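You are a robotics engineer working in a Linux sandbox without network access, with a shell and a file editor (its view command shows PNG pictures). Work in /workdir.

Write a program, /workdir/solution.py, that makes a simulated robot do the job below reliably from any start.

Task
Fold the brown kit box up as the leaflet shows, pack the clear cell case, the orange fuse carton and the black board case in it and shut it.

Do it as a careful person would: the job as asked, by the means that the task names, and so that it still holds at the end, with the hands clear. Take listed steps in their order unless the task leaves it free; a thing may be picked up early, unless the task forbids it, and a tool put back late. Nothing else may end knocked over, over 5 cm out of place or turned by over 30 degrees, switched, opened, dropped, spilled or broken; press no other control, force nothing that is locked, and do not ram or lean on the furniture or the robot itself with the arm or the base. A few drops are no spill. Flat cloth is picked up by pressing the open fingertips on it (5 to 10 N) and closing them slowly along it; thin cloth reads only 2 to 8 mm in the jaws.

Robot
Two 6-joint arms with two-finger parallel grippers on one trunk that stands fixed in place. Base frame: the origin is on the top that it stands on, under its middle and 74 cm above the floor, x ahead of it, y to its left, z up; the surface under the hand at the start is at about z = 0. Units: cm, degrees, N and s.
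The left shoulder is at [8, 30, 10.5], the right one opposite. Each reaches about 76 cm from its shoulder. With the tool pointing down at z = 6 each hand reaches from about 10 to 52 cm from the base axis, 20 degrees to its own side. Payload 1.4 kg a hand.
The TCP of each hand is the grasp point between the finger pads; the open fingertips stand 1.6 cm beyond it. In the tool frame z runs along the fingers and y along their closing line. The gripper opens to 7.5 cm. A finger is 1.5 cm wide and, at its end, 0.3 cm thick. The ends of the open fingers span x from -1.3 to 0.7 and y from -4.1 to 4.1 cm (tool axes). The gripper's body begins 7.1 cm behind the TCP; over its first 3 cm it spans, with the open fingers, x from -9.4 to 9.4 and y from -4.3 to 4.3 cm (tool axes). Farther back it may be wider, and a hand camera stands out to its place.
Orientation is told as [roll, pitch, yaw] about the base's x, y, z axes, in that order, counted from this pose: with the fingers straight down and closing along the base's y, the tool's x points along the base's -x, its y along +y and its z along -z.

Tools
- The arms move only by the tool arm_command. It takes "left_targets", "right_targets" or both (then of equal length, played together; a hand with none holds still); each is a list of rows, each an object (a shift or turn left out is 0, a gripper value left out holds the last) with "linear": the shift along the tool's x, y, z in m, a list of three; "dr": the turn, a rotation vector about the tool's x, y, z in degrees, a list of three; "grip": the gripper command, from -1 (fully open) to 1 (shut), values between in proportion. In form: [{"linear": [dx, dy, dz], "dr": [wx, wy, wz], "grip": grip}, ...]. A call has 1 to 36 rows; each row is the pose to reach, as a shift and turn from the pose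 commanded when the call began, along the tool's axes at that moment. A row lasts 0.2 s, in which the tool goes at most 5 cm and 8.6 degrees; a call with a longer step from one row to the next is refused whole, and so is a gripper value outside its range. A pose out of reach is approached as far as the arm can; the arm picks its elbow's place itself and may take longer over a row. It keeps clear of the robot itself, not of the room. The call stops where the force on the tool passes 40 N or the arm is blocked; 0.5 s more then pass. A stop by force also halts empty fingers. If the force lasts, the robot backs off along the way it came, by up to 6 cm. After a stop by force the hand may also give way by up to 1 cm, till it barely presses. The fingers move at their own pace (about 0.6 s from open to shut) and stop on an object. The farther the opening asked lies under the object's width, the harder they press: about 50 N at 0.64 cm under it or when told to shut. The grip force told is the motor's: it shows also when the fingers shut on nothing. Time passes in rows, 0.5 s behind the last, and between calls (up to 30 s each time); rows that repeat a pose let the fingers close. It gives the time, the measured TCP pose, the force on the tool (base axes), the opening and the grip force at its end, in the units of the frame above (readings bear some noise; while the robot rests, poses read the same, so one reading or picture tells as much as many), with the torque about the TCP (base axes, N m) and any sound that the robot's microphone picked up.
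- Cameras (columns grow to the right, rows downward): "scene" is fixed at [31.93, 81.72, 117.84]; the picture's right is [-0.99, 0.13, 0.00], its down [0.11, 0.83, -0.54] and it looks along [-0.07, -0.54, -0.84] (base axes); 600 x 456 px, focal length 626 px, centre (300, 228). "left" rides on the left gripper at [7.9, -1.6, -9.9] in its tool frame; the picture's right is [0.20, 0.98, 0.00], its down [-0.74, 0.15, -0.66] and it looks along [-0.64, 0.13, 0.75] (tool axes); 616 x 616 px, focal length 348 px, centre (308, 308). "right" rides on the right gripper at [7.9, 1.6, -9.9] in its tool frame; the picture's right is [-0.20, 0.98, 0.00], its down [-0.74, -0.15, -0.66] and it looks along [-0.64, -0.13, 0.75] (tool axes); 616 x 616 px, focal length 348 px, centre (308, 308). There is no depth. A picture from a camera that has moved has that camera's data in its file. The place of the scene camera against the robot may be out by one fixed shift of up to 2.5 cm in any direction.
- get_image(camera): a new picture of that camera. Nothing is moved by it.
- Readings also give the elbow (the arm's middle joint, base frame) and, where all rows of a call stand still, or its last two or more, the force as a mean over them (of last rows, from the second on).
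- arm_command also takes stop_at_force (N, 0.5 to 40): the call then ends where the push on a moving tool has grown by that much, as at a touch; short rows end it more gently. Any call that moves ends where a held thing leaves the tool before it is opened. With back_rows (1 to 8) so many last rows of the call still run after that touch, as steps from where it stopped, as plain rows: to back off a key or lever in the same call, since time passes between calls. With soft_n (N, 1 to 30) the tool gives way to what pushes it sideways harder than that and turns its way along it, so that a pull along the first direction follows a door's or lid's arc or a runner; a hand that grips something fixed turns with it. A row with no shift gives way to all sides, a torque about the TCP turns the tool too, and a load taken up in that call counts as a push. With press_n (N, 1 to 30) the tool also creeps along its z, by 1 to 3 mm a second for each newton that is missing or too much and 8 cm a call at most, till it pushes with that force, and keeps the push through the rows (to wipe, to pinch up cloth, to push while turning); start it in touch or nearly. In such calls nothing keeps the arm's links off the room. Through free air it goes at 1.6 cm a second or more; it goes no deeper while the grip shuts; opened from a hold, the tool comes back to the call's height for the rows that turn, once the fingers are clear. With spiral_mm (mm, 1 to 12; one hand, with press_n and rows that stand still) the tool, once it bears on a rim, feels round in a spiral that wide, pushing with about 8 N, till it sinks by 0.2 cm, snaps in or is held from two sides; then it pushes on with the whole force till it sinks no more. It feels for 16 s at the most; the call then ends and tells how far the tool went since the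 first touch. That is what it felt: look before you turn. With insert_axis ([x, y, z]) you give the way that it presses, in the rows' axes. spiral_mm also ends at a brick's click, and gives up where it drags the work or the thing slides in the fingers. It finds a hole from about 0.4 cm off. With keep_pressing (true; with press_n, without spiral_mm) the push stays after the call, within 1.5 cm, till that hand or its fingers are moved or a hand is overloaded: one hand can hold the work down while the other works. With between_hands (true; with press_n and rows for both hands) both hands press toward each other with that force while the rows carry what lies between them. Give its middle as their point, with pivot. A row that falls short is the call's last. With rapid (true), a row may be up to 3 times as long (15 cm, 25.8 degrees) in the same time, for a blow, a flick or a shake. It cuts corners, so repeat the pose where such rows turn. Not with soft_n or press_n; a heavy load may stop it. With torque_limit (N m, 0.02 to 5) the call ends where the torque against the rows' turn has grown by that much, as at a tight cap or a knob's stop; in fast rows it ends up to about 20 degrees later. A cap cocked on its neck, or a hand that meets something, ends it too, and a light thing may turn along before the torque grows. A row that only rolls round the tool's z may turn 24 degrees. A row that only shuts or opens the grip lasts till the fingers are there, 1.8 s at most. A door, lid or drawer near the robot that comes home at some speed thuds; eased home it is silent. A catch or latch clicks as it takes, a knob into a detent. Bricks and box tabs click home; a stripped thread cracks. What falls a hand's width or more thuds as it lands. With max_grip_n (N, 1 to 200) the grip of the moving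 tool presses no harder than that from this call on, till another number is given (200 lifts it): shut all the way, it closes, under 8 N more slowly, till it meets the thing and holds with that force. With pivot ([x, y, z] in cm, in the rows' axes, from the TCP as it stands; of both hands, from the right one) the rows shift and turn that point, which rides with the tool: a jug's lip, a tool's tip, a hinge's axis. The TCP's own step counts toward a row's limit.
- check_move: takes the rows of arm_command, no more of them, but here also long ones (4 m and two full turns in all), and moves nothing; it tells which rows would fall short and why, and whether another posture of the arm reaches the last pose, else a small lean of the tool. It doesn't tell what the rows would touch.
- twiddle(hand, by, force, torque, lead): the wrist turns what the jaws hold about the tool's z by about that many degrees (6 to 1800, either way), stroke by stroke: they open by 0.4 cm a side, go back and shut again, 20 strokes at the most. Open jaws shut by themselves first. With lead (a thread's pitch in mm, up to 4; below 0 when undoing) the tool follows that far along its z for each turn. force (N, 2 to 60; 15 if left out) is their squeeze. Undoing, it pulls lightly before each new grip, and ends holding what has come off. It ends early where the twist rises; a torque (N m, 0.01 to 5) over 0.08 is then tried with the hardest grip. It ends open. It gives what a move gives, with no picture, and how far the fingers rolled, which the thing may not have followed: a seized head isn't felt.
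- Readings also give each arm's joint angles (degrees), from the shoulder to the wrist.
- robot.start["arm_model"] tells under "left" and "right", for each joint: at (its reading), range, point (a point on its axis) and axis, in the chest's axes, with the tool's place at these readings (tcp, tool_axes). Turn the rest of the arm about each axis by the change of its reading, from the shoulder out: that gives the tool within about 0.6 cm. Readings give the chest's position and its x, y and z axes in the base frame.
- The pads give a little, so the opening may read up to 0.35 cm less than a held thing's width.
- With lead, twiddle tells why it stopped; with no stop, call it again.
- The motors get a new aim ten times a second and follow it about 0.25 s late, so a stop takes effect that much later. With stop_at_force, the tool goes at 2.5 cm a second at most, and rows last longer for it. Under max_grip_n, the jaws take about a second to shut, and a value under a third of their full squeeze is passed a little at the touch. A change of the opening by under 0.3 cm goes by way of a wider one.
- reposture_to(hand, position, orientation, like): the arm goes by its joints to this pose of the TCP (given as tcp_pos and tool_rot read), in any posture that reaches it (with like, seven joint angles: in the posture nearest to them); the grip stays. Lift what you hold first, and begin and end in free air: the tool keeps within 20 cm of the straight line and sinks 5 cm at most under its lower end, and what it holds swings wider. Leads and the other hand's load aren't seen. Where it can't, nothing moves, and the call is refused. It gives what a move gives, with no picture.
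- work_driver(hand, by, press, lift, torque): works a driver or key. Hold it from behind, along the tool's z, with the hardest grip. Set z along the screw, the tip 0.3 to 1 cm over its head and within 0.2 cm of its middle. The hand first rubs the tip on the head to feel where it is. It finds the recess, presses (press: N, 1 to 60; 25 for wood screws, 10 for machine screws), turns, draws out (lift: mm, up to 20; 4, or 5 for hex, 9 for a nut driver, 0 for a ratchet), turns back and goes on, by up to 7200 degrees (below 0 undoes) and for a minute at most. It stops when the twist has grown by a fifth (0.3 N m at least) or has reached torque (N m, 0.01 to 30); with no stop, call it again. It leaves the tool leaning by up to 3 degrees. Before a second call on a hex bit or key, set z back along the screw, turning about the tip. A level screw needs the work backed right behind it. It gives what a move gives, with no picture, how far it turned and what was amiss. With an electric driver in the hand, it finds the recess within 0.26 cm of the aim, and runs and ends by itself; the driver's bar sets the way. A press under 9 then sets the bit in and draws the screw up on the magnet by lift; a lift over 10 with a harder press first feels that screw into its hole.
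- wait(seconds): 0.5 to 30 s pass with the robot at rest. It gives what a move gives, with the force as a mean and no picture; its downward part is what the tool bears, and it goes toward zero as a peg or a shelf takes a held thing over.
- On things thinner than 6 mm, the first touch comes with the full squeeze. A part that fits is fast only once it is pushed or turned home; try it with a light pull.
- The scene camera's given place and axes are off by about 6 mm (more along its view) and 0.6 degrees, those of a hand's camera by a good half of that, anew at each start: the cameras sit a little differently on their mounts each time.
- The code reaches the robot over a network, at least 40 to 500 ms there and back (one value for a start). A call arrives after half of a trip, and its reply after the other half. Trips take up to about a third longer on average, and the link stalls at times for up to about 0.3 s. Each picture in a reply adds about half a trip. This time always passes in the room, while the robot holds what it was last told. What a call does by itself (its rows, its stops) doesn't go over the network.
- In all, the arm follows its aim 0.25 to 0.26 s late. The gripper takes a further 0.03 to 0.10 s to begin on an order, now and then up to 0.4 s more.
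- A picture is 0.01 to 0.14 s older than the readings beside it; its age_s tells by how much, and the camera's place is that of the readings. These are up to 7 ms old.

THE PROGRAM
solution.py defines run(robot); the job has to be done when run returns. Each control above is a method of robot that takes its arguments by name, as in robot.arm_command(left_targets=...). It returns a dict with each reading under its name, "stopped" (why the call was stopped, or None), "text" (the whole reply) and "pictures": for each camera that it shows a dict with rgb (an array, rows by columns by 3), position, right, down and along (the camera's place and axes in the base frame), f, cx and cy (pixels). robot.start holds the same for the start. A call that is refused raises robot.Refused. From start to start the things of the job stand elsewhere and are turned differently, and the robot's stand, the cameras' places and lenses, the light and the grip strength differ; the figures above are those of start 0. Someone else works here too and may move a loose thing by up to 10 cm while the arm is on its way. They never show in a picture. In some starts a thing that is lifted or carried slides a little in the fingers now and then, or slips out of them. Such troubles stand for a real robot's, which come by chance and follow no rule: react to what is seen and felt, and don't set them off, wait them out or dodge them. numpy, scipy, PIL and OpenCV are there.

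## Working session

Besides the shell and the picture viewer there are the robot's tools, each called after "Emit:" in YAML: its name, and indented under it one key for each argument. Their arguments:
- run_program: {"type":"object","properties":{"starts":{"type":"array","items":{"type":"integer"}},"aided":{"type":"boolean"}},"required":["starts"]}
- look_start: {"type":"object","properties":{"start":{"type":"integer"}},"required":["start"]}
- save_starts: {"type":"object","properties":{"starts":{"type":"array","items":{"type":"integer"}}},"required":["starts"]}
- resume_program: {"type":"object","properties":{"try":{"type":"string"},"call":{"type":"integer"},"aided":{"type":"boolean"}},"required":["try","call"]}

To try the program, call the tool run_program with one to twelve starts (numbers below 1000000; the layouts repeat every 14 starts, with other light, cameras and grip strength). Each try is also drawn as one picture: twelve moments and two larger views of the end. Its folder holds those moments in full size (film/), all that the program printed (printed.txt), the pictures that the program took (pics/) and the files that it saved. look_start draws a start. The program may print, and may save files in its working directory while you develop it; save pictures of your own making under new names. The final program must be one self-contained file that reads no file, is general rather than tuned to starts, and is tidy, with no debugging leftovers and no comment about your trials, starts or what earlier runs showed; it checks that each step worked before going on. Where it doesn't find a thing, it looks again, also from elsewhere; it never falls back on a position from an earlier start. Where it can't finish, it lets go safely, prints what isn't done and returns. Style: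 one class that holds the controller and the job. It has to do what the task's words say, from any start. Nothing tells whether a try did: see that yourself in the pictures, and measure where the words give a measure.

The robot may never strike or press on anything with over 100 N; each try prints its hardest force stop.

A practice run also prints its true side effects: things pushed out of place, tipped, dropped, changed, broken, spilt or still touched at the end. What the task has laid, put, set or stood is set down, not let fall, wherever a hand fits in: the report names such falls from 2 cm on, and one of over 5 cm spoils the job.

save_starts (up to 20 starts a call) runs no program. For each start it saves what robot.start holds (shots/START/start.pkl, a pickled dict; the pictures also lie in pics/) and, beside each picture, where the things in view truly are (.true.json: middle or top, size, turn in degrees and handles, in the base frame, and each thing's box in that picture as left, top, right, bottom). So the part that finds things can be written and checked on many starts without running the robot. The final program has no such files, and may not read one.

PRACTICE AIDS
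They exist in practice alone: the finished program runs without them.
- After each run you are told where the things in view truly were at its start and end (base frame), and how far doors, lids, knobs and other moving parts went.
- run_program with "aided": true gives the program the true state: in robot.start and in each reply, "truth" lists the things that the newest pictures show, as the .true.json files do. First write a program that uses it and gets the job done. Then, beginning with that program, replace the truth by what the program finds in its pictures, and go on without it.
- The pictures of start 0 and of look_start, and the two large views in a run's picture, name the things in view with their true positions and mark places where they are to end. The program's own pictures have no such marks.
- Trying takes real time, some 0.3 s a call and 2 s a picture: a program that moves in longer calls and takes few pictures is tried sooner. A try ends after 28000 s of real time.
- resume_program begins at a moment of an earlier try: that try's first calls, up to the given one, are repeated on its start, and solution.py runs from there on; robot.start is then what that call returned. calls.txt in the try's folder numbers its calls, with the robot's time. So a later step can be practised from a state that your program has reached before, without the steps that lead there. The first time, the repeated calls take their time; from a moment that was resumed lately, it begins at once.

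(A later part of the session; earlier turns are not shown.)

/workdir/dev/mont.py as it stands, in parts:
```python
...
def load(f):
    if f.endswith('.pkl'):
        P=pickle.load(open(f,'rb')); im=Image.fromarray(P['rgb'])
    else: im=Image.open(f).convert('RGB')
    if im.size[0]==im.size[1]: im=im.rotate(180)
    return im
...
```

```bash
cd /workdir; ls runs | tail -15; cat runs/075_start5/log.txt | cut -c1-230 | tail -75
```

```text
071_start9
072_start9
073_start9
075_start0
075_start1
075_start10
075_start12
075_start13
075_start2
075_start4
075_start5
075_start6
075_start7
075_start8
075_start9
#514 t1007 SAW LW 100/97±0.8 back 14/10±2.0 | 
#514 t1007 STEP 14 right wing fold_wing cpu30 pics83
#514 t1007   station right wing 1.1 [ 23.  30. -50.] cpu0.7
#514 t1007  slide right [ 0.  -9.3  1.7] [ 0.  0. -1.] 19 [ 22.6  26.7 -35.1]
#518 t1019   see right True 91 2 d [ 0.3 -0.1  0.8] err [-0.2 -0.2  0.6] 
#519 t1020   slide r [ 0.  -9.   2.8] e[0.  0.3 0.1] F[-0.  1.  4.] w3.5 | 
#520 t1024   slide r [-0.  -9.1  1.6] e[-0.   0.2 -0.1] F[-1.  1.  1.] w0.2 | 
#527 t1037     ! ['right hand out of reach, approached as far as the arm can: row 8 (row 8: the arm would meet the other arm; short by 0.7 cm and 1.0 degrees)'] [0.5, 0.5, -1.0] [3.6, 10.4, 0.1]
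#527 t1037 LET GO Trouble('a pose was out of reach')
#531 t1042     ! ['right hand out of reach, approached as far as the arm can: row 2 (row 2: the arm would meet the other arm; short by 2.8 cm and 6.0 degrees)'] [0.2, -1.0, -0.7] [-1.3, -6.5, -2.6]
#536 t1051   search scene True [ 22.6  26.6 -35.3] err [-0.2 -0.1  0.7]
#536 t1051   station right wing 1.43 [ 23.  30. -50.] cpu0.7
#536 t1051  slide left [0.  9.3 1.7] [ 0.  0. -1.] 4 [ 23.  30. -50.]
#539 t1057   see left True 69 3 d [ 0.1  0.  -0.1] err [-0.1 -0.   0.6] 
#540 t1059   slide l [-0.   9.3  2.6] e[-0.  -0.  -0.1] F[ 0. -1.  1.] w3.5 | box[ 22.8  26.7 -36. ]
#541 t1062   slide l [-0.   9.4  1.4] e[-0.   0.1 -0.3] F[-0. -0.  1.] w0.2 | box[ 23.  27. -36.]
#544 t1067   slide l [-0.2  9.2  6.7] e[-0.2 -0.1 -0. ] F[ 1. -1. -3.] w3.6 | box[ 23.4  30.2 -51. ]
#546 t1068   see left True 61 7 d [ 0.1  0.1 -0. ] err [-0.3 -0.   0.7] 
#546 t1068 PLAN right wing [ 23.1  30.2 -50.3] 2.0 right [ 15.6 -13.5   5.6] [-0.3  0.6 -0.8] 0 hold[16.1 -0.2  0.3][-0.1 -0.2 -1. ]
#550 t1077   see left True 63 0 d [-0.  -0.1 -0.1] err [-0.3 -0.1  0.6] 
#551 t1078   take l [16.1 -0.1  3.6] e[0.  0.1 0.1] F[-2.  1.  0.] w0.0 | 
#554 t1085   see right True 32 2 d [ 0.  -0.   0.1] err [-0.3 -0.1  0.7] 
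#555 t1086   take r [ 15.4 -13.5   5.6] e[-0.2 -0.  -0. ] F[ 1. -2. -1.] w0.0 | 
#556 t1089   under r [ 15.7 -10.8   0.4] e[ 0.1 -0.1 -0.3] F[ 3. -6. -0.] w0.0 | box[ 23.5  30.7 -49. ]
#557 t1093   fold_wing l [16.1 -0.1  0. ] e[-0.   0.1 -0.3] F[ 1.  3. 26.] w0.0 | RW=2 tilt10 z1.2
#561 t1097   sweep f1 r [16.  -8.6  2.1] e[-0.   0.5  0.2] F[  3. -10.  -0.] w0.0 |  tilt10 z1.2
#567 t1103   sweep f3 r [16.5 -6.9  0.7] e[ 0.4  0.2 -0.6] F[-2.  1.  2.] w0.0 |  tilt10 z1.2
#569 t1113   back r [ 16.1 -10.7   6.2] e[ 0.  -0.2 -0.4] F[ 0.  1. -4.] w0.0 |  tilt10 z1.2
#575 t1127   see right True 110 6 d [0.3 0.6 1.3] err [-0.2 -0.2 -0. ] {'RW': 9, 'back': 10}
#578 t1130   see right True 106 11 d [0.1 0.  0.1] err [-0.1 -0.2  0.1] {'RW': 7, 'back': 10}
#579 t1130 SAW RW 7/1±4.5 back 10/10±0.3 | 
#579 t1130   station right wing 1.78 [ 23.5  30.7 -48.9] cpu0.9
#579 t1130 PLAN right wing [ 23.5  30.7 -48.9] 2.0 right [ 15.6 -13.5   5.6] [-0.3  0.6 -0.8] 0 hold[16.1 -0.2  0.3][-0.1 -0.2 -1. ]
#584 t1143   see left True 62 1 d [-0.1  0.  -0.1] err [-0.2 -0.2 -0.1] 
#585 t1145   take l [16.1 -0.2  3.6] e[ 0.  -0.   0.1] F[0. 1. 2.] w0.0 | 
#589 t1153   see right True 33 1 d [-0.1  0.   0.1] err [-0.2 -0.2  0.1] 
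#590 t1154   take r [ 15.6 -13.4   5.7] e[0.1 0.  0. ] F[ 1. -0.  2.] w0.0 | 
#591 t1158   under r [ 15.7 -10.8   0.5] e[ 0.1 -0.1 -0.2] F[ 2. -6.  0.] w0.0 | box[ 23.8  31.4 -47. ]
#592 t1161   fold_wing l [16.1 -0.2  0. ] e[-0.   0.  -0.3] F[-0.  2. 26.] w0.0 |  tilt9 z1.2
#596 t1166   sweep f1 r [16.1 -8.7  2.1] e[-0.   0.4  0.2] F[ 2. -8. -1.] w0.0 |  tilt9 z1.2
#602 t1172   sweep f3 r [16.4 -7.   0.5] e[ 0.4  0.1 -0.8] F[ 2. -5. -1.] w0.0 |  tilt9 z1.2
#604 t1181   back r [ 16.2 -10.6   6. ] e[ 0.1 -0.1 -0.6] F[ 1. -1. -4.] w0.0 |  tilt9 z1.2
#610 t1196   see right True 109 0 d [0.2 0.5 1.8] err [-0.2 -0.3  0.9] {'RW': 9, 'back': 10}
#613 t1202   see right True 88 4 d [ 0.1  0.1 -0.3] err [-0.1 -0.2  0.6] {'RW': -1, 'back': 9}
#614 t1202 SAW RW -1/1±1.8 back 9/10±0.4 | box[ 23.8  31.5 -48. ]
#614 t1202   station right wing 1.71 [ 23.7  31.3 -47.4] cpu0.8
#614 t1202 PLAN right wing [ 23.7  31.3 -47.4] 2.0 right [ 15.6 -13.5   5.6] [-0.3  0.6 -0.8] 0 hold[16.1 -0.2  0.3][-0.1 -0.2 -1. ]
#620 t1218   see left True 65 0 d [-0.1  0.  -0.1] err [-0.2 -0.2  0.5] 
#621 t1220   take l [16.1 -0.1  3.5] e[ 0.   0.1 -0. ] F[-0.  2.  3.] w0.0 | 
#625 t1228   see right True 41 1 d [-0.1  0.   0.1] err [-0.2 -0.1  0.6] 
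#626 t1229   take r [ 15.8 -13.4   5.6] e[ 0.2  0.1 -0. ] F[ 1. -0.  3.] w0.0 | 
#627 t1232   under r [ 15.6 -11.    0.5] e[ 0.  -0.3 -0.2] F[ 2. -7. -0.] w0.0 | box[ 23.9  32.  -46. ]
#628 t1236   fold_wing l [16.1 -0.1  0. ] e[ 0.   0.1 -0.3] F[-2.  3. 24.] w0.0 | box[ 24.   32.1 -47. ] tilt10 z1.2
#632 t1240   sweep f1 r [16.1 -8.8  2. ] e[0.  0.3 0.1] F[ 2. -9. -1.] w0.0 |  tilt10 z1.2
#638 t1246   sweep f3 r [16.3 -6.9  0.5] e[ 0.2  0.1 -0.7] F[ 1. -3.  0.] w0.0 |  tilt10 z1.2
#640 t1256   back r [ 16.1 -10.7   6.1] e[ 0.  -0.2 -0.5] F[-0.  0. -4.] w0.0 |  tilt10 z1.2
#646 t1272   see right True 53 0 d [-0.1  0.7  1.2] err [-0.5 -0.1  0.9] {'RW': 10, 'back': 7}
#649 t1276   see right True 69 5 d [ 0.2 -0.2 -0. ] err [-0.3 -0.3  0.8] {'RW': 8, 'back': 9}
#650 t1276 SAW RW 8/1±4.3 back 9/10±0.4 | 
#650 t1276   station right wing 1.65 [ 23.7  31.9 -46.2] cpu0.8
#650 t1276 PLAN right wing [ 23.7  31.9 -46.2] 2.0 right [ 15.6 -13.5   5.6] [-0.3  0.6 -0.8] 0 hold[16.1 -0.2  0.3][-0.1 -0.2 -1. ]
#655 t1290   see left True 64 2 d [ 0.   0.1 -0. ] err [-0.3 -0.3  0.8] 
#656 t1291   take l [16.1 -0.1  3.4] e[ 0.   0.1 -0.1] F[0. 1. 2.] w0.0 | 
#660 t1300   see right True 33 1 d [-0.  0.  0.] err [-0.4 -0.3  0.8] 
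#661 t1301   take r [ 15.6 -13.6   5.6] e[-0.  -0.1 -0. ] F[ 1. -0.  2.] w0.0 | 
#662 t1304   under r [ 15.7 -10.8   0.6] e[ 0.2 -0.1 -0.1] F[ 1. -7. -0.] w0.0 | box[ 24.1  32.6 -45. ]
#663 t1308   fold_wing l [16.  -0.1 -0. ] e[-0.1  0.1 -0.3] F[-1.  3. 25.] w0.0 |  tilt10 z1.2
#667 t1312   sweep f1 r [16.1 -8.8  2.2] e[0.  0.2 0.3] F[  3. -10.  -1.] w0.0 |  tilt10 z1.2
#673 t1318   sweep f3 r [16.2 -6.9  0.5] e[ 0.2  0.2 -0.7] F[ 0. -7. -0.] w0.0 |  tilt10 z1.2
#675 t1328   back r [ 16.1 -10.7   6. ] e[ 0.  -0.2 -0.6] F[-0.  3. -2.] w0.0 |  tilt10 z1.2
#681 t1344   see right True 78 38 d [0.4 0.9 1.1] err [-0.1  0.1 -0. ] {'RW': 42, 'back': 10}
#684 t1349   see right True 55 0 d [-0.1 -0.3 -0.7] err [-0.3 -0.2 -0.8] {'RW': 9, 'back': 11}
#685 t1349 SAW RW 9/1±2.7 back 11/10±0.3 | 
#685 t1349 LET GO Trouble('it did not succeed in 5 tries')
#690 t1359 END cpu41 pics107 
```

```bash
cd /workdir; for k in 5 0 1 4 7 9 12; do echo "== $k"; grep -n -A22 "STEP 13" runs/075_start$k/log.txt | grep -E "PLAN|under|fold_wing l|fold_wing r|sweep|back " | cut -c1-200 | head -7; done
```

```text
== 5
254-#437 t868 PLAN left wing [17.2 11.5 29.9] 1.1 left [16.1 13.8  5.5] [-0.  -0.5 -0.9] 0 hold[16.1 -2.3  0.3][ 0.2  0.1 -1. ]
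259-#448 t893   under l [16.3 11.1  0.6] e[0.2 0.1 0.1] F[0. 4. 0.] w0.0 | box[17.1 11.7 29. ]
260-#449 t897   fold_wing r [15.6 -2.4 -0.4] e[-0.5 -0.1 -0.7] F[-1. -5. 22.] w0.0 | back=10 LW=18 tilt10 z1.3
261-#453 t901   sweep f9 l [16.3 11.   1. ] e[ 0.2  1.5 -0.7] F[ 1. 17. -2.] w0.0 | LW=26 tilt10 z1.3
262-#471 t918   sweep f16 l [16.1 11.2 -0. ] e[ 0.   3.8 -1.1] F[ 1. 18. 24.] w0.0 | LW=10 tilt10 z1.3
263-#473 t929   back l [15.8 11.2  6.2] e[-0.3  0.3 -0.2] F[-1. -1. -4.] w0.0 |  tilt10 z1.3
266-#483 t946 SAW LW 8/9±2.1 back 10/10±0.5 | 
== 0
== 1
303-#541 t1154 PLAN left wing [17.1 11.8 30.4] 1.1 left [16.1 13.8  5.5] [-0.  -0.5 -0.9] 0 hold[16.1 -2.3  0.3][ 0.2  0.4 -0.9]
308-#552 t1181   under l [16.3 11.2  0.6] e[0.2 0.2 0.1] F[5. 4. 3.] w0.0 | box[17.8 11.6 29. ]
309-#553 t1185   fold_wing r [15.5 -2.  -0.1] e[-0.6  0.3 -0.4] F[ 2. -2. 24.] w0.0 | LW=29 back=12 RW=2 box[17.8 11.4 30. ] tilt12 z1.5
310-#557 t1190   sweep f8 l [15.9  9.2  1.9] e[-0.2 -0.3  0.2] F[ 0.  8. -3.] w0.0 | LW=81 tilt12 z1.5
311-#565 t1200   sweep f16 l [15.5  6.9  0.7] e[-0.6 -0.6 -0.4] F[ 2.  4. 10.] w0.0 | LW=168 tilt12 z1.5
312-#567 t1210   back l [15.9 11.   6.3] e[-0.2  0.1 -0.1] F[ 1. -1. -3.] w0.0 | LW=101 tilt12 z1.5
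314-#574 t1224 SAW LW 95/101±0.6 back 11/12±3.7 | 
== 4
675-#514 t1048 PLAN left wing [16.2  5.3 30.2] 1.8 left [18.5 13.5  5.4] [-0.  -0.6 -0.8] 0 hold[18.5 -2.3  0.3][ 0.2  0.1 -1. ]
== 7
238-#405 t908 PLAN left wing [17.  11.6 30.3] 1.1 left [16.1 13.8  5.5] [-0.  -0.5 -0.9] 0 hold[16.1 -2.3  0.3][ 0.2  0.4 -0.9]
243-#417 t938   under l [16.1 11.   0.5] e[-0.  0.  0.] F[ 3.  4. -2.] w0.0 | box[17.6 11.5 29. ]
244-#418 t942   fold_wing r [15.6 -2.4 -0.2] e[-0.5 -0.1 -0.5] F[ 4. -1. 25.] w0.0 | LW=26 back=12 RW=2 tilt12 z1.5
245-#422 t947   sweep f8 l [15.7  9.1  1.8] e[-0.4 -0.4  0.1] F[ 4.  9. -2.] w0.0 | LW=76 tilt12 z1.5
246-#431 t958   sweep f16 l [15.6  7.   0.6] e[-0.5 -0.5 -0.5] F[2. 4. 8.] w0.0 | LW=161 tilt12 z1.5
247-#433 t969   back l [16.  11.   6.3] e[-0.1  0.1 -0.1] F[ 3.  2. -1.] w0.0 | LW=96 tilt12 z1.5
249-#440 t982 SAW LW 95/96±0.9 back 12/12±1.7 | 
== 9
278-#499 t1012 PLAN right wing [ 17.4 -11.7 -30. ] 1.0 right [ 16.1 -13.8   5.5] [-0.   0.5 -0.9] 0 hold[16.1  2.3  0.3][ 0.2 -0.1 -1. ]
283-#509 t1030   under r [ 16.2 -11.1   0.5] e[ 0.1 -0.1 -0. ] F[-2. -3. -1.] w0.0 | box[ 16.8 -11.3 -29. ]
284-#510 t1034   fold_wing l [15.3  2.4 -0.4] e[-0.8  0.1 -0.7] F[ 4.  0. 25.] w0.0 | back=11 RW=24 box[ 16.9 -11.2 -30. ] tilt11 z1.4
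285-#514 t1038   sweep f8 r [15.9 -8.8  2.1] e[-0.2  0.7  0.4] F[ 1. -7. -6.] w0.0 | RW=86 tilt11 z1.4
286-#522 t1046   sweep f16 r [16.  -6.9  0.7] e[-0.1  0.6 -0.4] F[ 1. -1.  8.] w0.0 | RW=161 tilt11 z1.4
287-#524 t1056   back r [ 16.  -11.    6.3] e[-0.1 -0.1 -0.1] F[-0.  1. -3.] w0.0 | RW=96 tilt11 z1.4
289-#530 t1068 SAW RW 99/96±0.7 back 11/11±1.2 | 
== 12
517-#457 t884 PLAN left wing [17.2 11.6 30. ] 1.0 left [16.1 13.8  5.5] [-0.  -0.5 -0.9] 0 hold[16.1 -2.3  0.3][ 0.2  0.1 -1. ]
```

```bash
cd /workdir; for k in 0 1 4 7 9 12; do echo "== $k"; grep -n -A42 "STEP 14" runs/075_start$k/log.txt | grep -E "PLAN|under|fold_wing l|fold_wing r|sweep|back " | cut -c1-200 | head -6; done; cat dev/load.py; cat dev/dry.py; cat dev/dryall.sh
```

```text
== 0
== 1
329-#599 t1272 PLAN right wing [ 23.1  30.  -49.7] 2.0 right [ 15.6 -13.5   5.6] [-0.3  0.6 -0.8] 0 hold[16.1  2.3  0.3][-0.1 -0.2 -1. ]
334-#610 t1296   under r [ 15.7 -11.    0.6] e[ 0.1 -0.3 -0. ] F[ 3. -7. -0.] w0.0 | box[ 24.2  30.3 -49. ]
335-#611 t1300   fold_wing l [15.9  2.1 -0.1] e[-0.2 -0.2 -0.4] F[-1.  3. 26.] w0.0 |  tilt11 z1.4
336-#615 t1305   sweep f1 r [16.2 -8.8  2.1] e[0.1 0.3 0.2] F[ 3. -9. -1.] w0.0 |  tilt11 z1.4
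337-#621 t1312   sweep f4 r [16.4 -7.1  0.5] e[ 0.4 -0.  -0.7] F[ 1. -5.  1.] w0.0 |  tilt11 z1.4
338-#623 t1322   back r [ 16.1 -10.7   6.2] e[ 0.  -0.2 -0.4] F[-0.  2. -2.] w0.0 |  tilt11 z1.4
== 4
== 7
261-#460 t1027 PLAN right wing [ 22.5  27.8 -40.7] 2.0 right [ 15.6 -13.5   5.6] [-0.3  0.6 -0.8] 0 hold[16.1  2.3  0.3][-0.2  0.  -1. ]
266-#471 t1052   under r [ 15.7 -10.8   0.4] e[ 0.1 -0.2 -0.3] F[ 1. -6.  0.] w0.0 | box[ 23.3  28.  -39. ]
267-#472 t1055   fold_wing l [16.   2.1 -0.1] e[-0.1 -0.2 -0.4] F[-2.  2. 24.] w0.0 | RW=14 box[ 23.4  28.1 -40. ] tilt12 z1.5
268-#476 t1061   sweep f8 r [ 15.9 -10.7   0.4] e[-0.2 -1.6 -1.4] F[  0. -20.  -5.] w0.0 |  tilt12 z1.5
269-#494 t1082   sweep f16 r [ 15.8 -10.8   0. ] e[-0.3 -3.8 -1.2] F[ -1. -14.  16.] w0.0 | RW=12 tilt12 z1.5
270-#496 t1092   back r [ 16.  -10.6   6.2] e[-0.1 -0.1 -0.4] F[ 1. -0. -3.] w0.0 | RW=2 tilt12 z1.5
== 9
307-#557 t1122 PLAN left wing [ 23.  -30.3  50.5] 2.0 left [15.6 13.5  5.6] [-0.3 -0.6 -0.8] 0 hold[16.1  0.2  0.3][ 0.   0.2 -1. ]
312-#566 t1138   under l [15.6 10.8  0.5] e[-0.   0.2 -0.2] F[2. 6. 1.] w0.0 | box[ 22.7 -30.7  49. ]
313-#567 t1142   fold_wing r [16.4  0.4  0.2] e[ 0.3  0.2 -0.1] F[ 1. -3. 27.] w0.0 |  tilt11 z1.3
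314-#571 t1146   sweep f1 l [16.1  8.7  2.1] e[ 0.1 -0.4  0.2] F[ 3.  6. -1.] w0.0 |  tilt11 z1.3
315-#577 t1152   sweep f3 l [16.4  6.8  0.5] e[ 0.3 -0.3 -0.7] F[ 1.  5. -0.] w0.0 |  tilt11 z1.3
316-#579 t1162   back l [16.1 10.6  6.3] e[ 0.1  0.1 -0.3] F[ 1. -1. -5.] w0.0 |  tilt11 z1.3
== 12
592-#514 t977 PLAN right wing [ 23.2  30.1 -50.1] 2.0 right [ 16.1 -13.5   5.4] [-0.   0.6 -0.8] 0 hold[16.1 -0.2  0.3][-0.  -0.2 -1. ]
import glob,pickle,json,time,sys,os
for _f in [None]:
    _src=''.join(open(f).read() for f in sorted(glob.glob('/workdir/src/*.py')))
    exec(compile(_src,'/workdir/build.py','exec')); open('/workdir/build.py','w').write(_src)
np.set_printoptions(precision=2,suppress=True,linewidth=170)
class Fake:
    def __init__(s,k): s.start=pickle.load(open(f'/workdir/shots/{k}/start.pkl','rb'))
def truths(k):
    T={}
    for f in glob.glob(f'/workdir/shots/{k}/pics/*.true.json'):
        J=json.load(open(f))
        for t in (J if isinstance(J,list) else J['things']): T[t['name']]=t
    return T
def blocks_of(T):
    B=[]
    if 'leaflet' in T: t=T['leaflet']; B.append(block(t['centre'],t['yaw'],t['size'],22))
    if 'parts bin' in T: t=T['parts bin']; B.append(block(t['centre'],t['yaw'],t['size']))
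    return B
def short(n): return ''.join(w[0] for w in n.split()).upper() if ' ' in n else n
def ckpt(run,step):
    g=BoxPacker(Fake(0)); d=pickle.load(open(glob.glob(f'/workdir/runs/{run}/ckpt{step:02d}_*')[0],'rb')); g.state[:]=d.pop('state'); d.pop('last'); g.__dict__.update(d); g.readings=dict(g.readings)
    g.aim={h:g.way_at(h,g.wanted[h],0.) for h in HANDS}; return g
"""dry run of solution.py on a purely kinematic stand-in: python3 dev/dry.py START"""
import sys,os,pickle,json,glob,runpy,numpy as np
from scipy.spatial.transform import Rotation as Rot
D=np.diag([-1.,1,-1])
class Fake:
    class Refused(Exception): pass
    def __init__(s,k):
        s.start=pickle.load(open(f'/workdir/shots/{k}/start.pkl','rb')); s.o={k:v for k,v in s.start.items()}
        T={}
        for f in glob.glob(f'/workdir/shots/{k}/pics/*.true.json'):
            J=json.load(open(f))
            for t in (J if isinstance(J,list) else J['things']): T[t['name']]=t
        s.start['truth']=s.o['truth']=list(T.values()); s.o['stopped']=None; s.o['text']=''; s.dry=True
    def arm_command(s,**kw):
        for h in ('left','right'):
            rows=kw.get(h+'_targets')
            if not rows: continue
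            assert len(rows)<=36
            p=np.array(s.o[h+'_tcp_pos']); R=Rot.from_euler('xyz',s.o[h+'_tool_rot'],degrees=True).as_matrix()@D
            L=np.array([[0,0,0]]+[r['linear'] for r in rows])*100; assert np.linalg.norm(np.diff(L,axis=0),axis=1).max()<5,'step'
            A=Rot.from_rotvec([[0,0,0]]+[r['dr'] for r in rows],degrees=True); assert (A[:-1].inv()*A[1:]).magnitude().max()<np.radians(8.6),'turn'
            s.o[h+'_tcp_pos']=list(p+R@L[-1]); s.o[h+'_tool_rot']=list(Rot.from_matrix(R@A[-1].as_matrix()@D).as_euler('xyz',degrees=True))
            s.o[h+'_gripper_width']=(1-rows[-1]['grip'])*3.75; n=len(rows)
        s.o['time_s']+=.2*n+.5
        return dict(s.o)
    def reposture_to(s,hand,position,orientation,like=None): s.o[hand+'_tcp_pos']=position; s.o[hand+'_tool_rot']=orientation; return dict(s.o)
    def wait(s,seconds): s.o['time_s']+=seconds; return dict(s.o)
    def get_image(s,camera): return dict(s.o)
    def check_move(s,**kw): return dict(s.o)
os.makedirs('/tmp/dry',exist_ok=True); os.chdir('/tmp/dry')
runpy.run_path('/workdir/solution.py')['run'](Fake(int(sys.argv[1])))
#!/bin/bash
cd /workdir; cp solution.py /tmp/dry_sol.py
printf '%s\n' "$@" | xargs -P 2 -I{} sh -c 'timeout 500 python3 dev/sim.py {} /tmp/dry_sol.py > /tmp/dry/out{}.txt 2>&1'
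for k in "$@"; do echo "== $k: $(tail -1 /tmp/dry/$k/log.txt | cut -c1-60) | $(tr '\n' ';' < /tmp/dry/out$k.txt | cut -c1-600)"; grep -h "HIT" /tmp/dry/$k/log.txt | cut -c1-90 | head -4; done
```

```bash
cd /workdir; cat exp/e1.py | head -60; cat dev/build.sh; ls runs | head -40 | tr '\n' ' '; head -c 1500 runs/027*/printed.txt
```

```text
def run(robot):
    g=Dev(robot); g.cal9(); g.cheat(); R=g.robot
    for h in HANDS: g.rise(h,13); g.park(h); g.settle(h)
    # probe the self-collision margins
    rng=np.random.default_rng(1); rec=[]
    for trial in range(4):
        g.park('right'); g.travel('left',Way(vec(26,6,4),leaning(130,25,[180,90,-90,135][trial]),0.))
        g.travel('right',Way(vec(24,-26,8),leaning(200,20,180),OPEN if trial%2 else 0.))
        for k in range(50):
            h='right'; w=g.aim[h].width
            tgt=[vec(26,6,4)+rng.normal(size=3)*[6,3,3],vec(2,-4,5)+rng.normal(size=3)*3,vec(12,-30,4)+rng.normal(size=3)*3][0 if k<30 else 1 if k<40 else 2]
            for _ in range(50):
                q1,re=g.angles(h,tgt,leaning(rng.uniform(0,360),rng.uniform(0,45),rng.uniform(-180,180)))
                if re>0 and (q1>LIMITS[0]+2).all() and (q1<LIMITS[1]-2).all(): break
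            else: continue
            Q=np.linspace(g.sent[h],q1,60)[24:]; p0,R0=(x[5] for x in links(h,g.sent[h])); p,A=(x[:,5] for x in links(h,Q))
            o=R.check_move(right_targets=[{'linear':a.tolist(),'dr':b.tolist()} for a,b in zip((p-p0)@R0/100,spin_of(R0.T@A))])
            rec.append((Q,w,g.sent['left'],g.read_angles('left'),o['text']))
    pickle.dump(rec,open('rec.pkl','wb'))
    g.park('right'); g.park('left')
    h='right'
    for N,d,turn in ((8,vec(2,6,0),0),(14,vec(0,6,0),15),(8,vec(0,6,0),-15),(20,vec(0,4,0),20)):
        g.cheat(); c=vec(*g.pose[:2],CARD)+heading(g.pose[2])*6; A=leaning(0,0,20); w=Way(c,A,OPEN)
        g.travel(h,w._replace(tip=c+4*Z)); g.move({h:[w,w._replace(force=-N*Z)]}); g.st('press',h)
        w2=Way(c+d,about(Z,turn)@A,OPEN,-N*Z+unit(d)*.4*N); g.move({h:[w._replace(force=w2.force),w2]},step=1); g.st(f'drag {N} {d} {turn}',h)
        g.rise(h,5); g.st('up',h)
#!/bin/bash
# build.sh [experiment.py|dev]: with an argument, adds the dev tail
cd /workdir
if [ "$1" = dev ]; then cat src/*.py dev/tail.py > solution.py; elif [ -n "$1" ]; then cat src/*.py dev/tail.py "$1" > solution.py; else cat src/*.py > solution.py; fi
python3 -c "import ast;ast.parse(open('solution.py').read())"
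002_start0 003_start10 004_start9 005_start9 006_start9 007_start9 008_start9 009_start9 010_start9 011_start9 012_start9 013_start9 014_start9 015_start9 016_start9 017_start9 018_start9 019_start9 020_start9 021_start9 022_start9 023_start9 024_start9 025_start9 026_start9 027_start9 028_start9 029_start9 030_start9 031_start9 032_start9 033_start9 034_start9 035_start9 036_start9 037_start9 038_start9 039_start9 040_start9 041_start9 
```

```bash
cd /workdir; grep -h "out of reach" runs/075_start*/log.txt | sed 's/.*as far as the arm can: //' | cut -c1-150 | sed 's/row [0-9]*//g; s/short by.*//' | sort | uniq -c | sort -rn; grep -A12 "PLAN right wing" runs/075_start12/log.txt | cut -c1-170 | head -12
```

```text
     22  (: the arm would meet the other arm; 
     12  (: joint 4 at its end (1 is at the shoulder); 
      4  (: joint 3, 4 at its end (1 is at the shoulder); 
      2  (: the arm can't take that pose from this posture; 
      1 #684 t1394 LET GO Trouble('a pose was out of reach')
      1 #677 t1377 LET GO Trouble('a pose was out of reach')
      1 #59 t120 LET GO Trouble('a pose was out of reach')
      1 #549 t1113 LET GO Trouble('a pose was out of reach')
      1 #543 t1107 LET GO Trouble('a pose was out of reach')
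      1 #540 t1094 LET GO Trouble('a pose was out of reach')
      1 #527 t1037 LET GO Trouble('a pose was out of reach')
      1 #452 t1014 LET GO Trouble('a pose was out of reach')
      1 #369 t711 LET GO Trouble('a pose was out of reach')
      1 #364 t740 LET GO Trouble('a pose was out of reach')
      1 #342 t701 LET GO Trouble('a pose was out of reach')
      1 #341 t688 LET GO Trouble('a pose was out of reach')
      1 #336 t703 LET GO Trouble('a pose was out of reach')
      1 #318 t647 LET GO Trouble('a pose was out of reach')
      1 #299 t575 LET GO Trouble('a pose was out of reach')
      1 #293 t581 LET GO Trouble('a pose was out of reach')
      1 #274 t522 LET GO Trouble('a pose was out of reach')
      1 #262 t597 LET GO Trouble('a pose was out of reach')
      1 #135 t309 LET GO Trouble('a pose was out of reach')
#514 t977 PLAN right wing [ 23.2  30.1 -50.1] 2.0 right [ 16.1 -13.5   5.4] [-0.   0.6 -0.8] 0 hold[16.1 -0.2  0.3][-0.  -0.2 -1. ]
#515 t983     ! ['stops so far: 1'] [-7.4, 2.9, -2.3] [0.4, 2.6, 1.8]
#516 t984     ! ['stops so far: 1'] [-7.7, 3.4, -2.3] [0.2, 0.2, 1.4]
#517 t985     ! ['stops so far: 1'] [-3.6, 1.2, -0.1] [1.0, 0.1, 1.1]
#518 t985   see left True 73 0 d [-0.1 -0.1  0. ] err [-0.3 -0.  -0. ] 
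#519 t986     ! ['stops so far: 1'] [0.5, 0.8, 1.6] [-0.2, 1.0, 1.3]
#519 t986   take l [16.  -0.2  3.6] e[-0.1 -0.   0.1] F[-0.  1.  2.] w0.0 | 
#520 t991     ! ['stops so far: 1'] [1.2, 0.6, 1.2] [1.0, -0.6, 3.1]
#521 t993     ! ['stops so far: 1'] [0.0, 1.8, 1.9] [0.6, -0.4, 1.4]
#522 t994     ! ['stops so far: 1'] [0.2, 0.7, 2.3] [0.2, 0.3, 1.3]
#523 t994   see right True 65 0 d [-0.  -0.   0.1] err [-0.3 -0.1  0.1] 
#524 t995     ! ['stops so far: 1'] [0.5, 1.1, 1.6] [1.1, 0.6, 1.8]
```

```bash
cd /workdir; python3 - <<'E'
import pickle
r=pickle.load(open('runs/027_start9/rec.pkl','rb'))
print(len(r))
for k in (0,3,7,12,60,61):
    print(k, r[k][4][:700]); print('--')
E
grep -A32 "PLAN right wing" runs/075_start12/log.txt | grep -v "stops so" | cut -c1-170 | sed -n 5,10p
```

```text
#524 t995   take r [ 16.1 -13.4   5.5] e[0. 0. 0.] F[0. 1. 2.] w0.0 | 
#525 t998   under r [ 16.2 -10.8   0.4] e[ 0.1 -0.2 -0. ] F[ 5. -7.  0.] w0.0 | box[ 23.5  30.4 -49. ]
#526 t1001   fold_wing l [15.9 -0.2  0.1] e[-0.2 -0.  -0.2] F[-2.  6. 26.] w0.0 | RW=7 box[ 23.7  30.5 -50. ] tilt12 z1.5
#530 t1005   sweep f9 r [ 16.3 -10.9   0.5] e[ 0.2 -1.8 -1.4] F[  5. -21.  -2.] w0.0 | RW=10 tilt12 z1.5
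--
#560 t1052 PLAN right wing [ 23.5  30.4 -49. ] 2.0 right [ 16.1 -13.5   5.4] [-0.   0.6 -0.8] 0 hold[16.1 -0.2  0.3][-0.  -0.2 -1. ]Traceback (most recent call last):
  File "<stdin>", line 2, in <module>
FileNotFoundError: [Errno 2] No such file or directory: 'runs/027_start9/rec.pkl'
```

```bash
cd /workdir; find runs/027_start9 -maxdepth 2 | head -20; grep -l check_move exp/*.py; grep -n "short by" -r runs/02*/printed.txt | head -3 | cut -c1-600
```

```text
runs/027_start9
runs/027_start9/log.txt
runs/027_start9/film
runs/027_start9/film/08_99s.png
runs/027_start9/film/06_73s.png
runs/027_start9/film/03_37s.png
runs/027_start9/film/11_148s.png
runs/027_start9/film/10_129s.png
runs/027_start9/film/00_0s.png
runs/027_start9/film/07_89s.png
runs/027_start9/film/09_116s.png
runs/027_start9/film/02_22s.png
runs/027_start9/film/01_12s.png
runs/027_start9/film/04_48s.png
runs/027_start9/film/05_63s.png
runs/027_start9/calls.txt
runs/027_start9/solution.py
runs/027_start9/probe.pkl
runs/027_start9/printed.txt
runs/027_start9/pics
exp/e1.py
exp/e3.py
```

```bash
cd /workdir; python3 - <<'E'
import pickle
r=pickle.load(open('runs/027_start9/probe.pkl','rb'))
print(len(r), [type(x) for x in r[0]])
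for k in (0,3,7,12,40):
    print(k, [x for x in r[k] if isinstance(x,str)][0][:900]); print('--')
E
grep -n -B3 -A6 check_move exp/e3.py | cut -c1-260
```

```text
2 [<class 'tuple'>, <class 'tuple'>, <class 'tuple'>, <class 'tuple'>, <class 'tuple'>, <class 'tuple'>, <class 'tuple'>, <class 'tuple'>, <class 'tuple'>, <class 'tuple'>, <class 'tuple'>, <class 'tuple'>, <class 'tuple'>, <class 'tuple'>, <class 'tuple'>, <class 'tuple'>, <class 'tuple'>, <class 'tuple'>, <class 'tuple'>, <class 'tuple'>, <class 'tuple'>, <class 'tuple'>, <class 'tuple'>, <class 'tuple'>, <class 'tuple'>, <class 'tuple'>, <class 'tuple'>, <class 'tuple'>, <class 'tuple'>, <class 'tuple'>, <class 'tuple'>, <class 'tuple'>, <class 'tuple'>, <class 'tuple'>, <class 'tuple'>, <class 'tuple'>, <class 'tuple'>, <class 'tuple'>, <class 'tuple'>, <class 'tuple'>, <class 'tuple'>, <class 'tuple'>, <class 'tuple'>, <class 'tuple'>, <class 'tuple'>, <class 'tuple'>, <class 'tuple'>, <class 'tuple'>, <class 'tuple'>, <class 'tuple'>, <class 'tuple'>, <class 'tuple'>, <class 'tuple'>, <class 'tuple'>, <class 'tuple'>, <class 'tuple'>, <class 'tuple'>, <class 'tuple'>, <class 'tuple'>, <class 'tuple'>, <class 'tuple'>, <class 'tuple'>, <class 'tuple'>, <class 'tuple'>, <class 'tuple'>, <class 'tuple'>, <class 'tuple'>, <class 'tuple'>, <class 'tuple'>, <class 'tuple'>, <class 'tuple'>, <class 'tuple'>, <class 'tuple'>, <class 'tuple'>, <class 'tuple'>, <class 'tuple'>, <class 'tuple'>, <class 'tuple'>, <class 'tuple'>, <class 'tuple'>, <class 'tuple'>, <class 'tuple'>, <class 'tuple'>, <class 'tuple'>, <class 'tuple'>, <class 'tuple'>, <class 'tuple'>, <class 'tuple'>, <class 'tuple'>, <class 'tuple'>, <class 'tuple'>, <class 'tuple'>, <class 'tuple'>, <class 'tuple'>, <class 'tuple'>, <class 'tuple'>, <class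 'tuple'>, <class 'tuple'>, <class 'tuple'>, <class 'tuple'>, <class 'tuple'>, <class 'tuple'>, <class 'tuple'>, <class 'tuple'>, <class 'tuple'>, <class 'tuple'>, <class 'tuple'>, <class 'tuple'>, <class 'tuple'>, <class 'tuple'>, <class 'tuple'>, <class 'tuple'>, <class 'tuple'>, <class 'tuple'>, <class 'tuple'>, <class 'tuple'>, <class 'tuple'>, <class 'tuple'>, <class 'tuple'>, <class 'tuple'>, <class 'tuple'>, <class 'tuple'>, <class 'tuple'>, <class 'tuple'>, <class 'tuple'>, <class 'tuple'>, <class 'tuple'>, <class 'tuple'>, <class 'tuple'>, <class 'tuple'>, <class 'tuple'>, <class 'tuple'>, <class 'tuple'>, <class 'tuple'>, <class 'tuple'>, <class 'tuple'>, <class 'tuple'>, <class 'tuple'>, <class 'tuple'>, <class 'tuple'>, <class 'tuple'>, <class 'tuple'>, <class 'tuple'>, <class 'tuple'>, <class 'tuple'>, <class 'tuple'>, <class 'tuple'>, <class 'tuple'>, <class 'tuple'>, <class 'tuple'>, <class 'tuple'>, <class 'tuple'>, <class 'tuple'>, <class 'tuple'>, <class 'tuple'>, <class 'tuple'>, <class 'tuple'>, <class 'tuple'>, <class 'tuple'>, <class 'tuple'>, <class 'tuple'>, <class 'tuple'>, <class 'tuple'>, <class 'tuple'>, <class 'tuple'>, <class 'tuple'>, <class 'tuple'>, <class 'tuple'>, <class 'tuple'>, <class 'tuple'>, <class 'tuple'>, <class 'tuple'>, <class 'tuple'>, <class 'tuple'>, <class 'tuple'>, <class 'tuple'>, <class 'tuple'>, <class 'tuple'>, <class 'tuple'>, <class 'tuple'>, <class 'tuple'>, <class 'tuple'>, <class 'tuple'>, <class 'tuple'>, <class 'tuple'>, <class 'tuple'>, <class 'tuple'>, <class 'tuple'>, <class 'tuple'>, <class 'tuple'>, <class 'tuple'>, <class 'tuple'>, <class 'tuple'>, <class 'tuple'>, <class 'tuple'>, <class 'tuple'>, <class 'tuple'>, <class 'tuple'>, <class 'tuple'>, <class 'tuple'>, <class 'tuple'>, <class 'tuple'>, <class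 'tuple'>, <class 'tuple'>, <class 'tuple'>, <class 'tuple'>, <class 'tuple'>, <class 'tuple'>, <class 'tuple'>, <class 'tuple'>, <class 'tuple'>, <class 'tuple'>, <class 'tuple'>, <class 'tuple'>, <class 'tuple'>, <class 'tuple'>, <class 'tuple'>, <class 'tuple'>, <class 'tuple'>, <class 'tuple'>, <class 'tuple'>, <class 'tuple'>, <class 'tuple'>, <class 'tuple'>, <class 'tuple'>, <class 'tuple'>, <class 'tuple'>, <class 'tuple'>, <class 'tuple'>, <class 'tuple'>, <class 'tuple'>, <class 'tuple'>, <class 'tuple'>, <class 'tuple'>, <class 'tuple'>, <class 'tuple'>, <class 'tuple'>, <class 'tuple'>, <class 'tuple'>, <class 'tuple'>, <class 'tuple'>, <class 'tuple'>, <class 'tuple'>, <class 'tuple'>, <class 'tuple'>, <class 'tuple'>, <class 'tuple'>, <class 'tuple'>, <class 'tuple'>, <class 'tuple'>, <class 'tuple'>, <class 'tuple'>, <class 'tuple'>, <class 'tuple'>, <class 'tuple'>, <class 'tuple'>, <class 'tuple'>, <class 'tuple'>, <class 'tuple'>, <class 'tuple'>, <class 'tuple'>, <class 'tuple'>, <class 'tuple'>, <class 'tuple'>, <class 'tuple'>, <class 'tuple'>, <class 'tuple'>, <class 'tuple'>, <class 'tuple'>, <class 'tuple'>, <class 'tuple'>, <class 'tuple'>, <class 'tuple'>, <class 'tuple'>, <class 'tuple'>, <class 'tuple'>, <class 'tuple'>, <class 'tuple'>, <class 'tuple'>, <class 'tuple'>, <class 'tuple'>, <class 'tuple'>, <class 'tuple'>, <class 'tuple'>, <class 'tuple'>, <class 'tuple'>, <class 'tuple'>, <class 'tuple'>, <class 'tuple'>, <class 'tuple'>, <class 'tuple'>, <class 'tuple'>, <class 'tuple'>, <class 'tuple'>, <class 'tuple'>, <class 'tuple'>, <class 'tuple'>, <class 'tuple'>, <class 'tuple'>, <class 'tuple'>, <class 'tuple'>, <class 'tuple'>, <class 'tuple'>, <class 'tuple'>, <class 'tuple'>, <class 'tuple'>, <class 'tuple'>, <class 'tuple'>, <class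 'tuple'>, <class 'tuple'>, <class 'tuple'>, <class 'tuple'>, <class 'tuple'>, <class 'tuple'>, <class 'tuple'>, <class 'tuple'>, <class 'tuple'>, <class 'tuple'>, <class 'tuple'>, <class 'tuple'>, <class 'tuple'>, <class 'tuple'>, <class 'tuple'>, <class 'tuple'>, <class 'tuple'>, <class 'tuple'>, <class 'tuple'>, <class 'tuple'>, <class 'tuple'>, <class 'tuple'>, <class 'tuple'>, <class 'tuple'>, <class 'tuple'>, <class 'tuple'>, <class 'tuple'>, <class 'tuple'>, <class 'tuple'>, <class 'tuple'>, <class 'tuple'>, <class 'tuple'>, <class 'tuple'>, <class 'tuple'>, <class 'tuple'>, <class 'tuple'>, <class 'tuple'>, <class 'tuple'>, <class 'tuple'>, <class 'tuple'>, <class 'tuple'>, <class 'tuple'>, <class 'tuple'>, <class 'tuple'>, <class 'tuple'>, <class 'tuple'>, <class 'tuple'>, <class 'tuple'>, <class 'tuple'>, <class 'tuple'>, <class 'tuple'>, <class 'tuple'>, <class 'tuple'>, <class 'tuple'>, <class 'tuple'>, <class 'tuple'>, <class 'tuple'>, <class 'tuple'>, <class 'tuple'>, <class 'tuple'>, <class 'tuple'>, <class 'tuple'>, <class 'tuple'>, <class 'tuple'>, <class 'tuple'>, <class 'tuple'>, <class 'tuple'>, <class 'tuple'>, <class 'tuple'>, <class 'tuple'>, <class 'tuple'>, <class 'tuple'>, <class 'tuple'>, <class 'tuple'>, <class 'tuple'>, <class 'tuple'>, <class 'tuple'>, <class 'tuple'>, <class 'tuple'>, <class 'tuple'>, <class 'tuple'>, <class 'tuple'>, <class 'tuple'>, <class 'tuple'>, <class 'tuple'>, <class 'tuple'>, <class 'tuple'>, <class 'tuple'>, <class 'tuple'>, <class 'tuple'>, <class 'tuple'>, <class 'tuple'>, <class 'tuple'>, <class 'tuple'>, <class 'tuple'>, <class 'tuple'>, <class 'tuple'>, <class 'tuple'>, <class 'tuple'>, <class 'tuple'>, <class 'tuple'>, <class 'tuple'>, <class 'tuple'>, <class 'tuple'>, <class 'tuple'>, <class 'tuple'>, <class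 'tuple'>, <class 'tuple'>, <class 'tuple'>, <class 'tuple'>, <class 'tuple'>, <class 'tuple'>, <class 'tuple'>, <class 'tuple'>, <class 'tuple'>, <class 'tuple'>, <class 'tuple'>, <class 'tuple'>, <class 'tuple'>, <class 'tuple'>, <class 'tuple'>, <class 'tuple'>, <class 'tuple'>, <class 'tuple'>, <class 'tuple'>, <class 'tuple'>, <class 'tuple'>, <class 'tuple'>, <class 'tuple'>, <class 'tuple'>, <class 'tuple'>, <class 'tuple'>, <class 'tuple'>, <class 'tuple'>, <class 'tuple'>, <class 'tuple'>, <class 'tuple'>, <class 'tuple'>, <class 'tuple'>, <class 'tuple'>, <class 'tuple'>, <class 'tuple'>, <class 'tuple'>, <class 'tuple'>, <class 'tuple'>, <class 'tuple'>, <class 'tuple'>, <class 'tuple'>, <class 'tuple'>, <class 'tuple'>, <class 'tuple'>, <class 'tuple'>, <class 'tuple'>, <class 'tuple'>, <class 'tuple'>, <class 'tuple'>, <class 'tuple'>, <class 'tuple'>, <class 'tuple'>, <class 'tuple'>, <class 'tuple'>, <class 'tuple'>, <class 'tuple'>, <class 'tuple'>, <class 'tuple'>, <class 'tuple'>, <class 'tuple'>, <class 'tuple'>, <class 'tuple'>, <class 'tuple'>, <class 'tuple'>, <class 'tuple'>, <class 'tuple'>, <class 'tuple'>, <class 'tuple'>, <class 'tuple'>, <class 'tuple'>, <class 'tuple'>, <class 'tuple'>, <class 'tuple'>, <class 'tuple'>, <class 'tuple'>, <class 'tuple'>, <class 'tuple'>, <class 'tuple'>, <class 'tuple'>, <class 'tuple'>, <class 'tuple'>, <class 'tuple'>, <class 'tuple'>, <class 'tuple'>, <class 'tuple'>, <class 'tuple'>, <class 'tuple'>, <class 'tuple'>, <class 'tuple'>, <class 'tuple'>, <class 'tuple'>, <class 'tuple'>, <class 'tuple'>, <class 'tuple'>, <class 'tuple'>, <class 'tuple'>, <class 'tuple'>, <class 'tuple'>, <class 'tuple'>, <class 'tuple'>, <class 'tuple'>, <class 'tuple'>, <class 'tuple'>, <class 'tuple'>, <class 'tuple'>, <class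 'tuple'>, <class 'tuple'>, <class 'tuple'>, <class 'tuple'>, <class 'tuple'>, <class 'tuple'>, <class 'tuple'>, <class 'tuple'>, <class 'tuple'>, <class 'tuple'>, <class 'tuple'>, <class 'tuple'>, <class 'tuple'>, <class 'tuple'>, <class 'tuple'>, <class 'tuple'>, <class 'tuple'>, <class 'tuple'>, <class 'tuple'>, <class 'tuple'>, <class 'tuple'>, <class 'tuple'>, <class 'tuple'>, <class 'tuple'>, <class 'tuple'>, <class 'tuple'>, <class 'tuple'>, <class 'tuple'>, <class 'tuple'>, <class 'tuple'>, <class 'tuple'>, <class 'tuple'>, <class 'tuple'>, <class 'tuple'>, <class 'tuple'>, <class 'tuple'>, <class 'tuple'>, <class 'tuple'>, <class 'tuple'>, <class 'tuple'>, <class 'tuple'>, <class 'tuple'>, <class 'tuple'>, <class 'tuple'>, <class 'tuple'>, <class 'tuple'>, <class 'tuple'>, <class 'tuple'>, <class 'tuple'>, <class 'tuple'>, <class 'tuple'>, <class 'tuple'>, <class 'tuple'>, <class 'tuple'>, <class 'tuple'>, <class 'tuple'>, <class 'tuple'>, <class 'tuple'>, <class 'tuple'>, <class 'tuple'>, <class 'tuple'>, <class 'tuple'>, <class 'tuple'>, <class 'tuple'>, <class 'tuple'>, <class 'tuple'>, <class 'tuple'>, <class 'tuple'>, <class 'tuple'>, <class 'tuple'>, <class 'tuple'>, <class 'tuple'>, <class 'tuple'>, <class 'tuple'>, <class 'tuple'>, <class 'tuple'>, <class 'tuple'>, <class 'tuple'>, <class 'tuple'>, <class 'tuple'>, <class 'tuple'>, <class 'tuple'>, <class 'tuple'>, <class 'tuple'>, <class 'tuple'>, <class 'tuple'>, <class 'tuple'>, <class 'tuple'>, <class 'tuple'>, <class 'tuple'>, <class 'tuple'>, <class 'tuple'>, <class 'tuple'>, <class 'tuple'>, <class 'tuple'>, <class 'tuple'>, <class 'tuple'>, <class 'tuple'>, <class 'tuple'>, <class 'tuple'>, <class 'tuple'>, <class 'tuple'>, <class 'tuple'>, <class 'tuple'>, <class 'tuple'>, <class 'tuple'>, <class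 'tuple'>, <class 'tuple'>, <class 'tuple'>, <class 'tuple'>, <class 'tuple'>, <class 'tuple'>, <class 'tuple'>, <class 'tuple'>, <class 'tuple'>, <class 'tuple'>, <class 'tuple'>, <class 'tuple'>, <class 'tuple'>, <class 'tuple'>, <class 'tuple'>, <class 'tuple'>, <class 'tuple'>, <class 'tuple'>, <class 'tuple'>, <class 'tuple'>, <class 'tuple'>, <class 'tuple'>, <class 'tuple'>, <class 'tuple'>, <class 'tuple'>, <class 'tuple'>, <class 'tuple'>, <class 'tuple'>, <class 'tuple'>, <class 'tuple'>, <class 'tuple'>, <class 'tuple'>, <class 'tuple'>, <class 'tuple'>, <class 'tuple'>, <class 'tuple'>, <class 'tuple'>, <class 'tuple'>, <class 'tuple'>, <class 'tuple'>, <class 'tuple'>, <class 'tuple'>, <class 'tuple'>, <class 'tuple'>, <class 'tuple'>, <class 'tuple'>, <class 'tuple'>, <class 'tuple'>, <class 'tuple'>, <class 'tuple'>, <class 'tuple'>, <class 'tuple'>, <class 'tuple'>, <class 'tuple'>, <class 'tuple'>, <class 'tuple'>, <class 'tuple'>, <class 'tuple'>, <class 'tuple'>, <class 'tuple'>, <class 'tuple'>, <class 'tuple'>, <class 'tuple'>, <class 'tuple'>, <class 'tuple'>, <class 'tuple'>, <class 'tuple'>, <class 'tuple'>, <class 'tuple'>, <class 'tuple'>, <class 'tuple'>, <class 'tuple'>, <class 'tuple'>, <class 'tuple'>]
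16-        if g.body_room(h,balls(h,lead,w)).min()<4.5: continue
17-        Q=np.vstack([lead,q]); p,R=(x[:,5] for x in links(h,Q))
18-        rows=[{'linear':list(map(float,a)),'dr':list(map(float,b)),'grip':float(1-w/3.75)} for a,b in zip((p-p0)@R0/100,spin_of(R0.T@R))]
19:        try: t=robot.check_move(right_targets=rows)['text']
20-        except robot.Refused as e: t='REF '+str(e)
21-        out.append((Q,w,kind,t))
22-    pickle.dump((out,g.sent['left']),open('probe.pkl','wb'))Traceback (most recent call last):
  File "<stdin>", line 5, in <module>
IndexError: list index out of range
```

```bash
cd /workdir; python3 - <<'E'
import pickle
out,l=pickle.load(open('runs/027_start9/probe.pkl','rb'))
n=0
for Q,w,kind,t in out:
    if 'other arm' in t or 'meet' in t:
        print(len(Q),kind,t[:500].replace('\n',' / ')); n+=1
        if n>2: break
print([t[:200] for _,_,_,t in out if 'meet' not in t][:2])
E
sed -n 1,15p exp/e3.py | cut -c1-200
```

```text
34 False right hand would fall short: row 32, 33, 34 (row 32: the arm would meet the robot's body; short by 1.1 cm and 0.0 degrees; no clear posture reaches the last pose from here; it does with the tool turned by [-15.0, 0.0, 0.0] degrees about the base axes)
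34 False right hand would fall short: row 30, 31, 32, 33, 34 (row 30: the arm would meet the robot's body; short by 0.6 cm and 0.0 degrees; no clear posture reaches the last pose from here)
34 True right hand would fall short: row 25, 26, 27, 28, 29, 30, 31, 32, 33, 34 (row 25: the arm would meet the robot's body; short by 0.7 cm and 0.0 degrees; no clear posture reaches the last pose from here)
['every row is in reach', 'right hand would fall short: row 9, 10, 11, 12, 13, 14, 15, 16, 17, 18, 19, 20, 21, 22, 23, 24, 25, 26, 27, 28, 29, 30, 31, 32, 33, 34 (row 9: joint 6 at its end (1 is at the shoulder); short by 4.3 c']
@guarded
def run(robot):
    g=Dev(robot); g.begin(); g.blocks=[]; h='right'; rng=np.random.default_rng(1); out=[]
    q0=g.sent[h]; p0,R0=(x[5] for x in links(h,q0))
    while len(out)<700:
        kind=len(out)%3==2
        ax=leaning(rng.uniform(0,360),abs(rng.normal())*22,rng.uniform(0,360)); z=rng.uniform(1.5,9) if rng.random()<.8 else rng.uniform(9,20)
        if kind: c=vec(0,0,z); d=heading(rng.uniform(-130,30)); rs=np.linspace(24,4,26)
        else: c=vec(6,-30,z); d=heading(rng.uniform(-120,130)); rs=np.linspace(30,8,26)
        q,reach=joint_angles(h,c+rs[:,None]*d,np.tile(ax,(26,1,1)))
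        ok=(reach>.5)&((q>LIMITS[0]+2)&(q<LIMITS[1]-2)).all(1); n=np.argmin(np.r_[ok,False])
        if n<8: continue
        q=q[:n]; w=rng.choice([0,7.5]); gap=g.body_room(h,balls(h,q,w))
        if gap[0]<5 or gap[-1]>.5: continue
        lead=np.linspace(q0,q[0],10)[1:-1]
```

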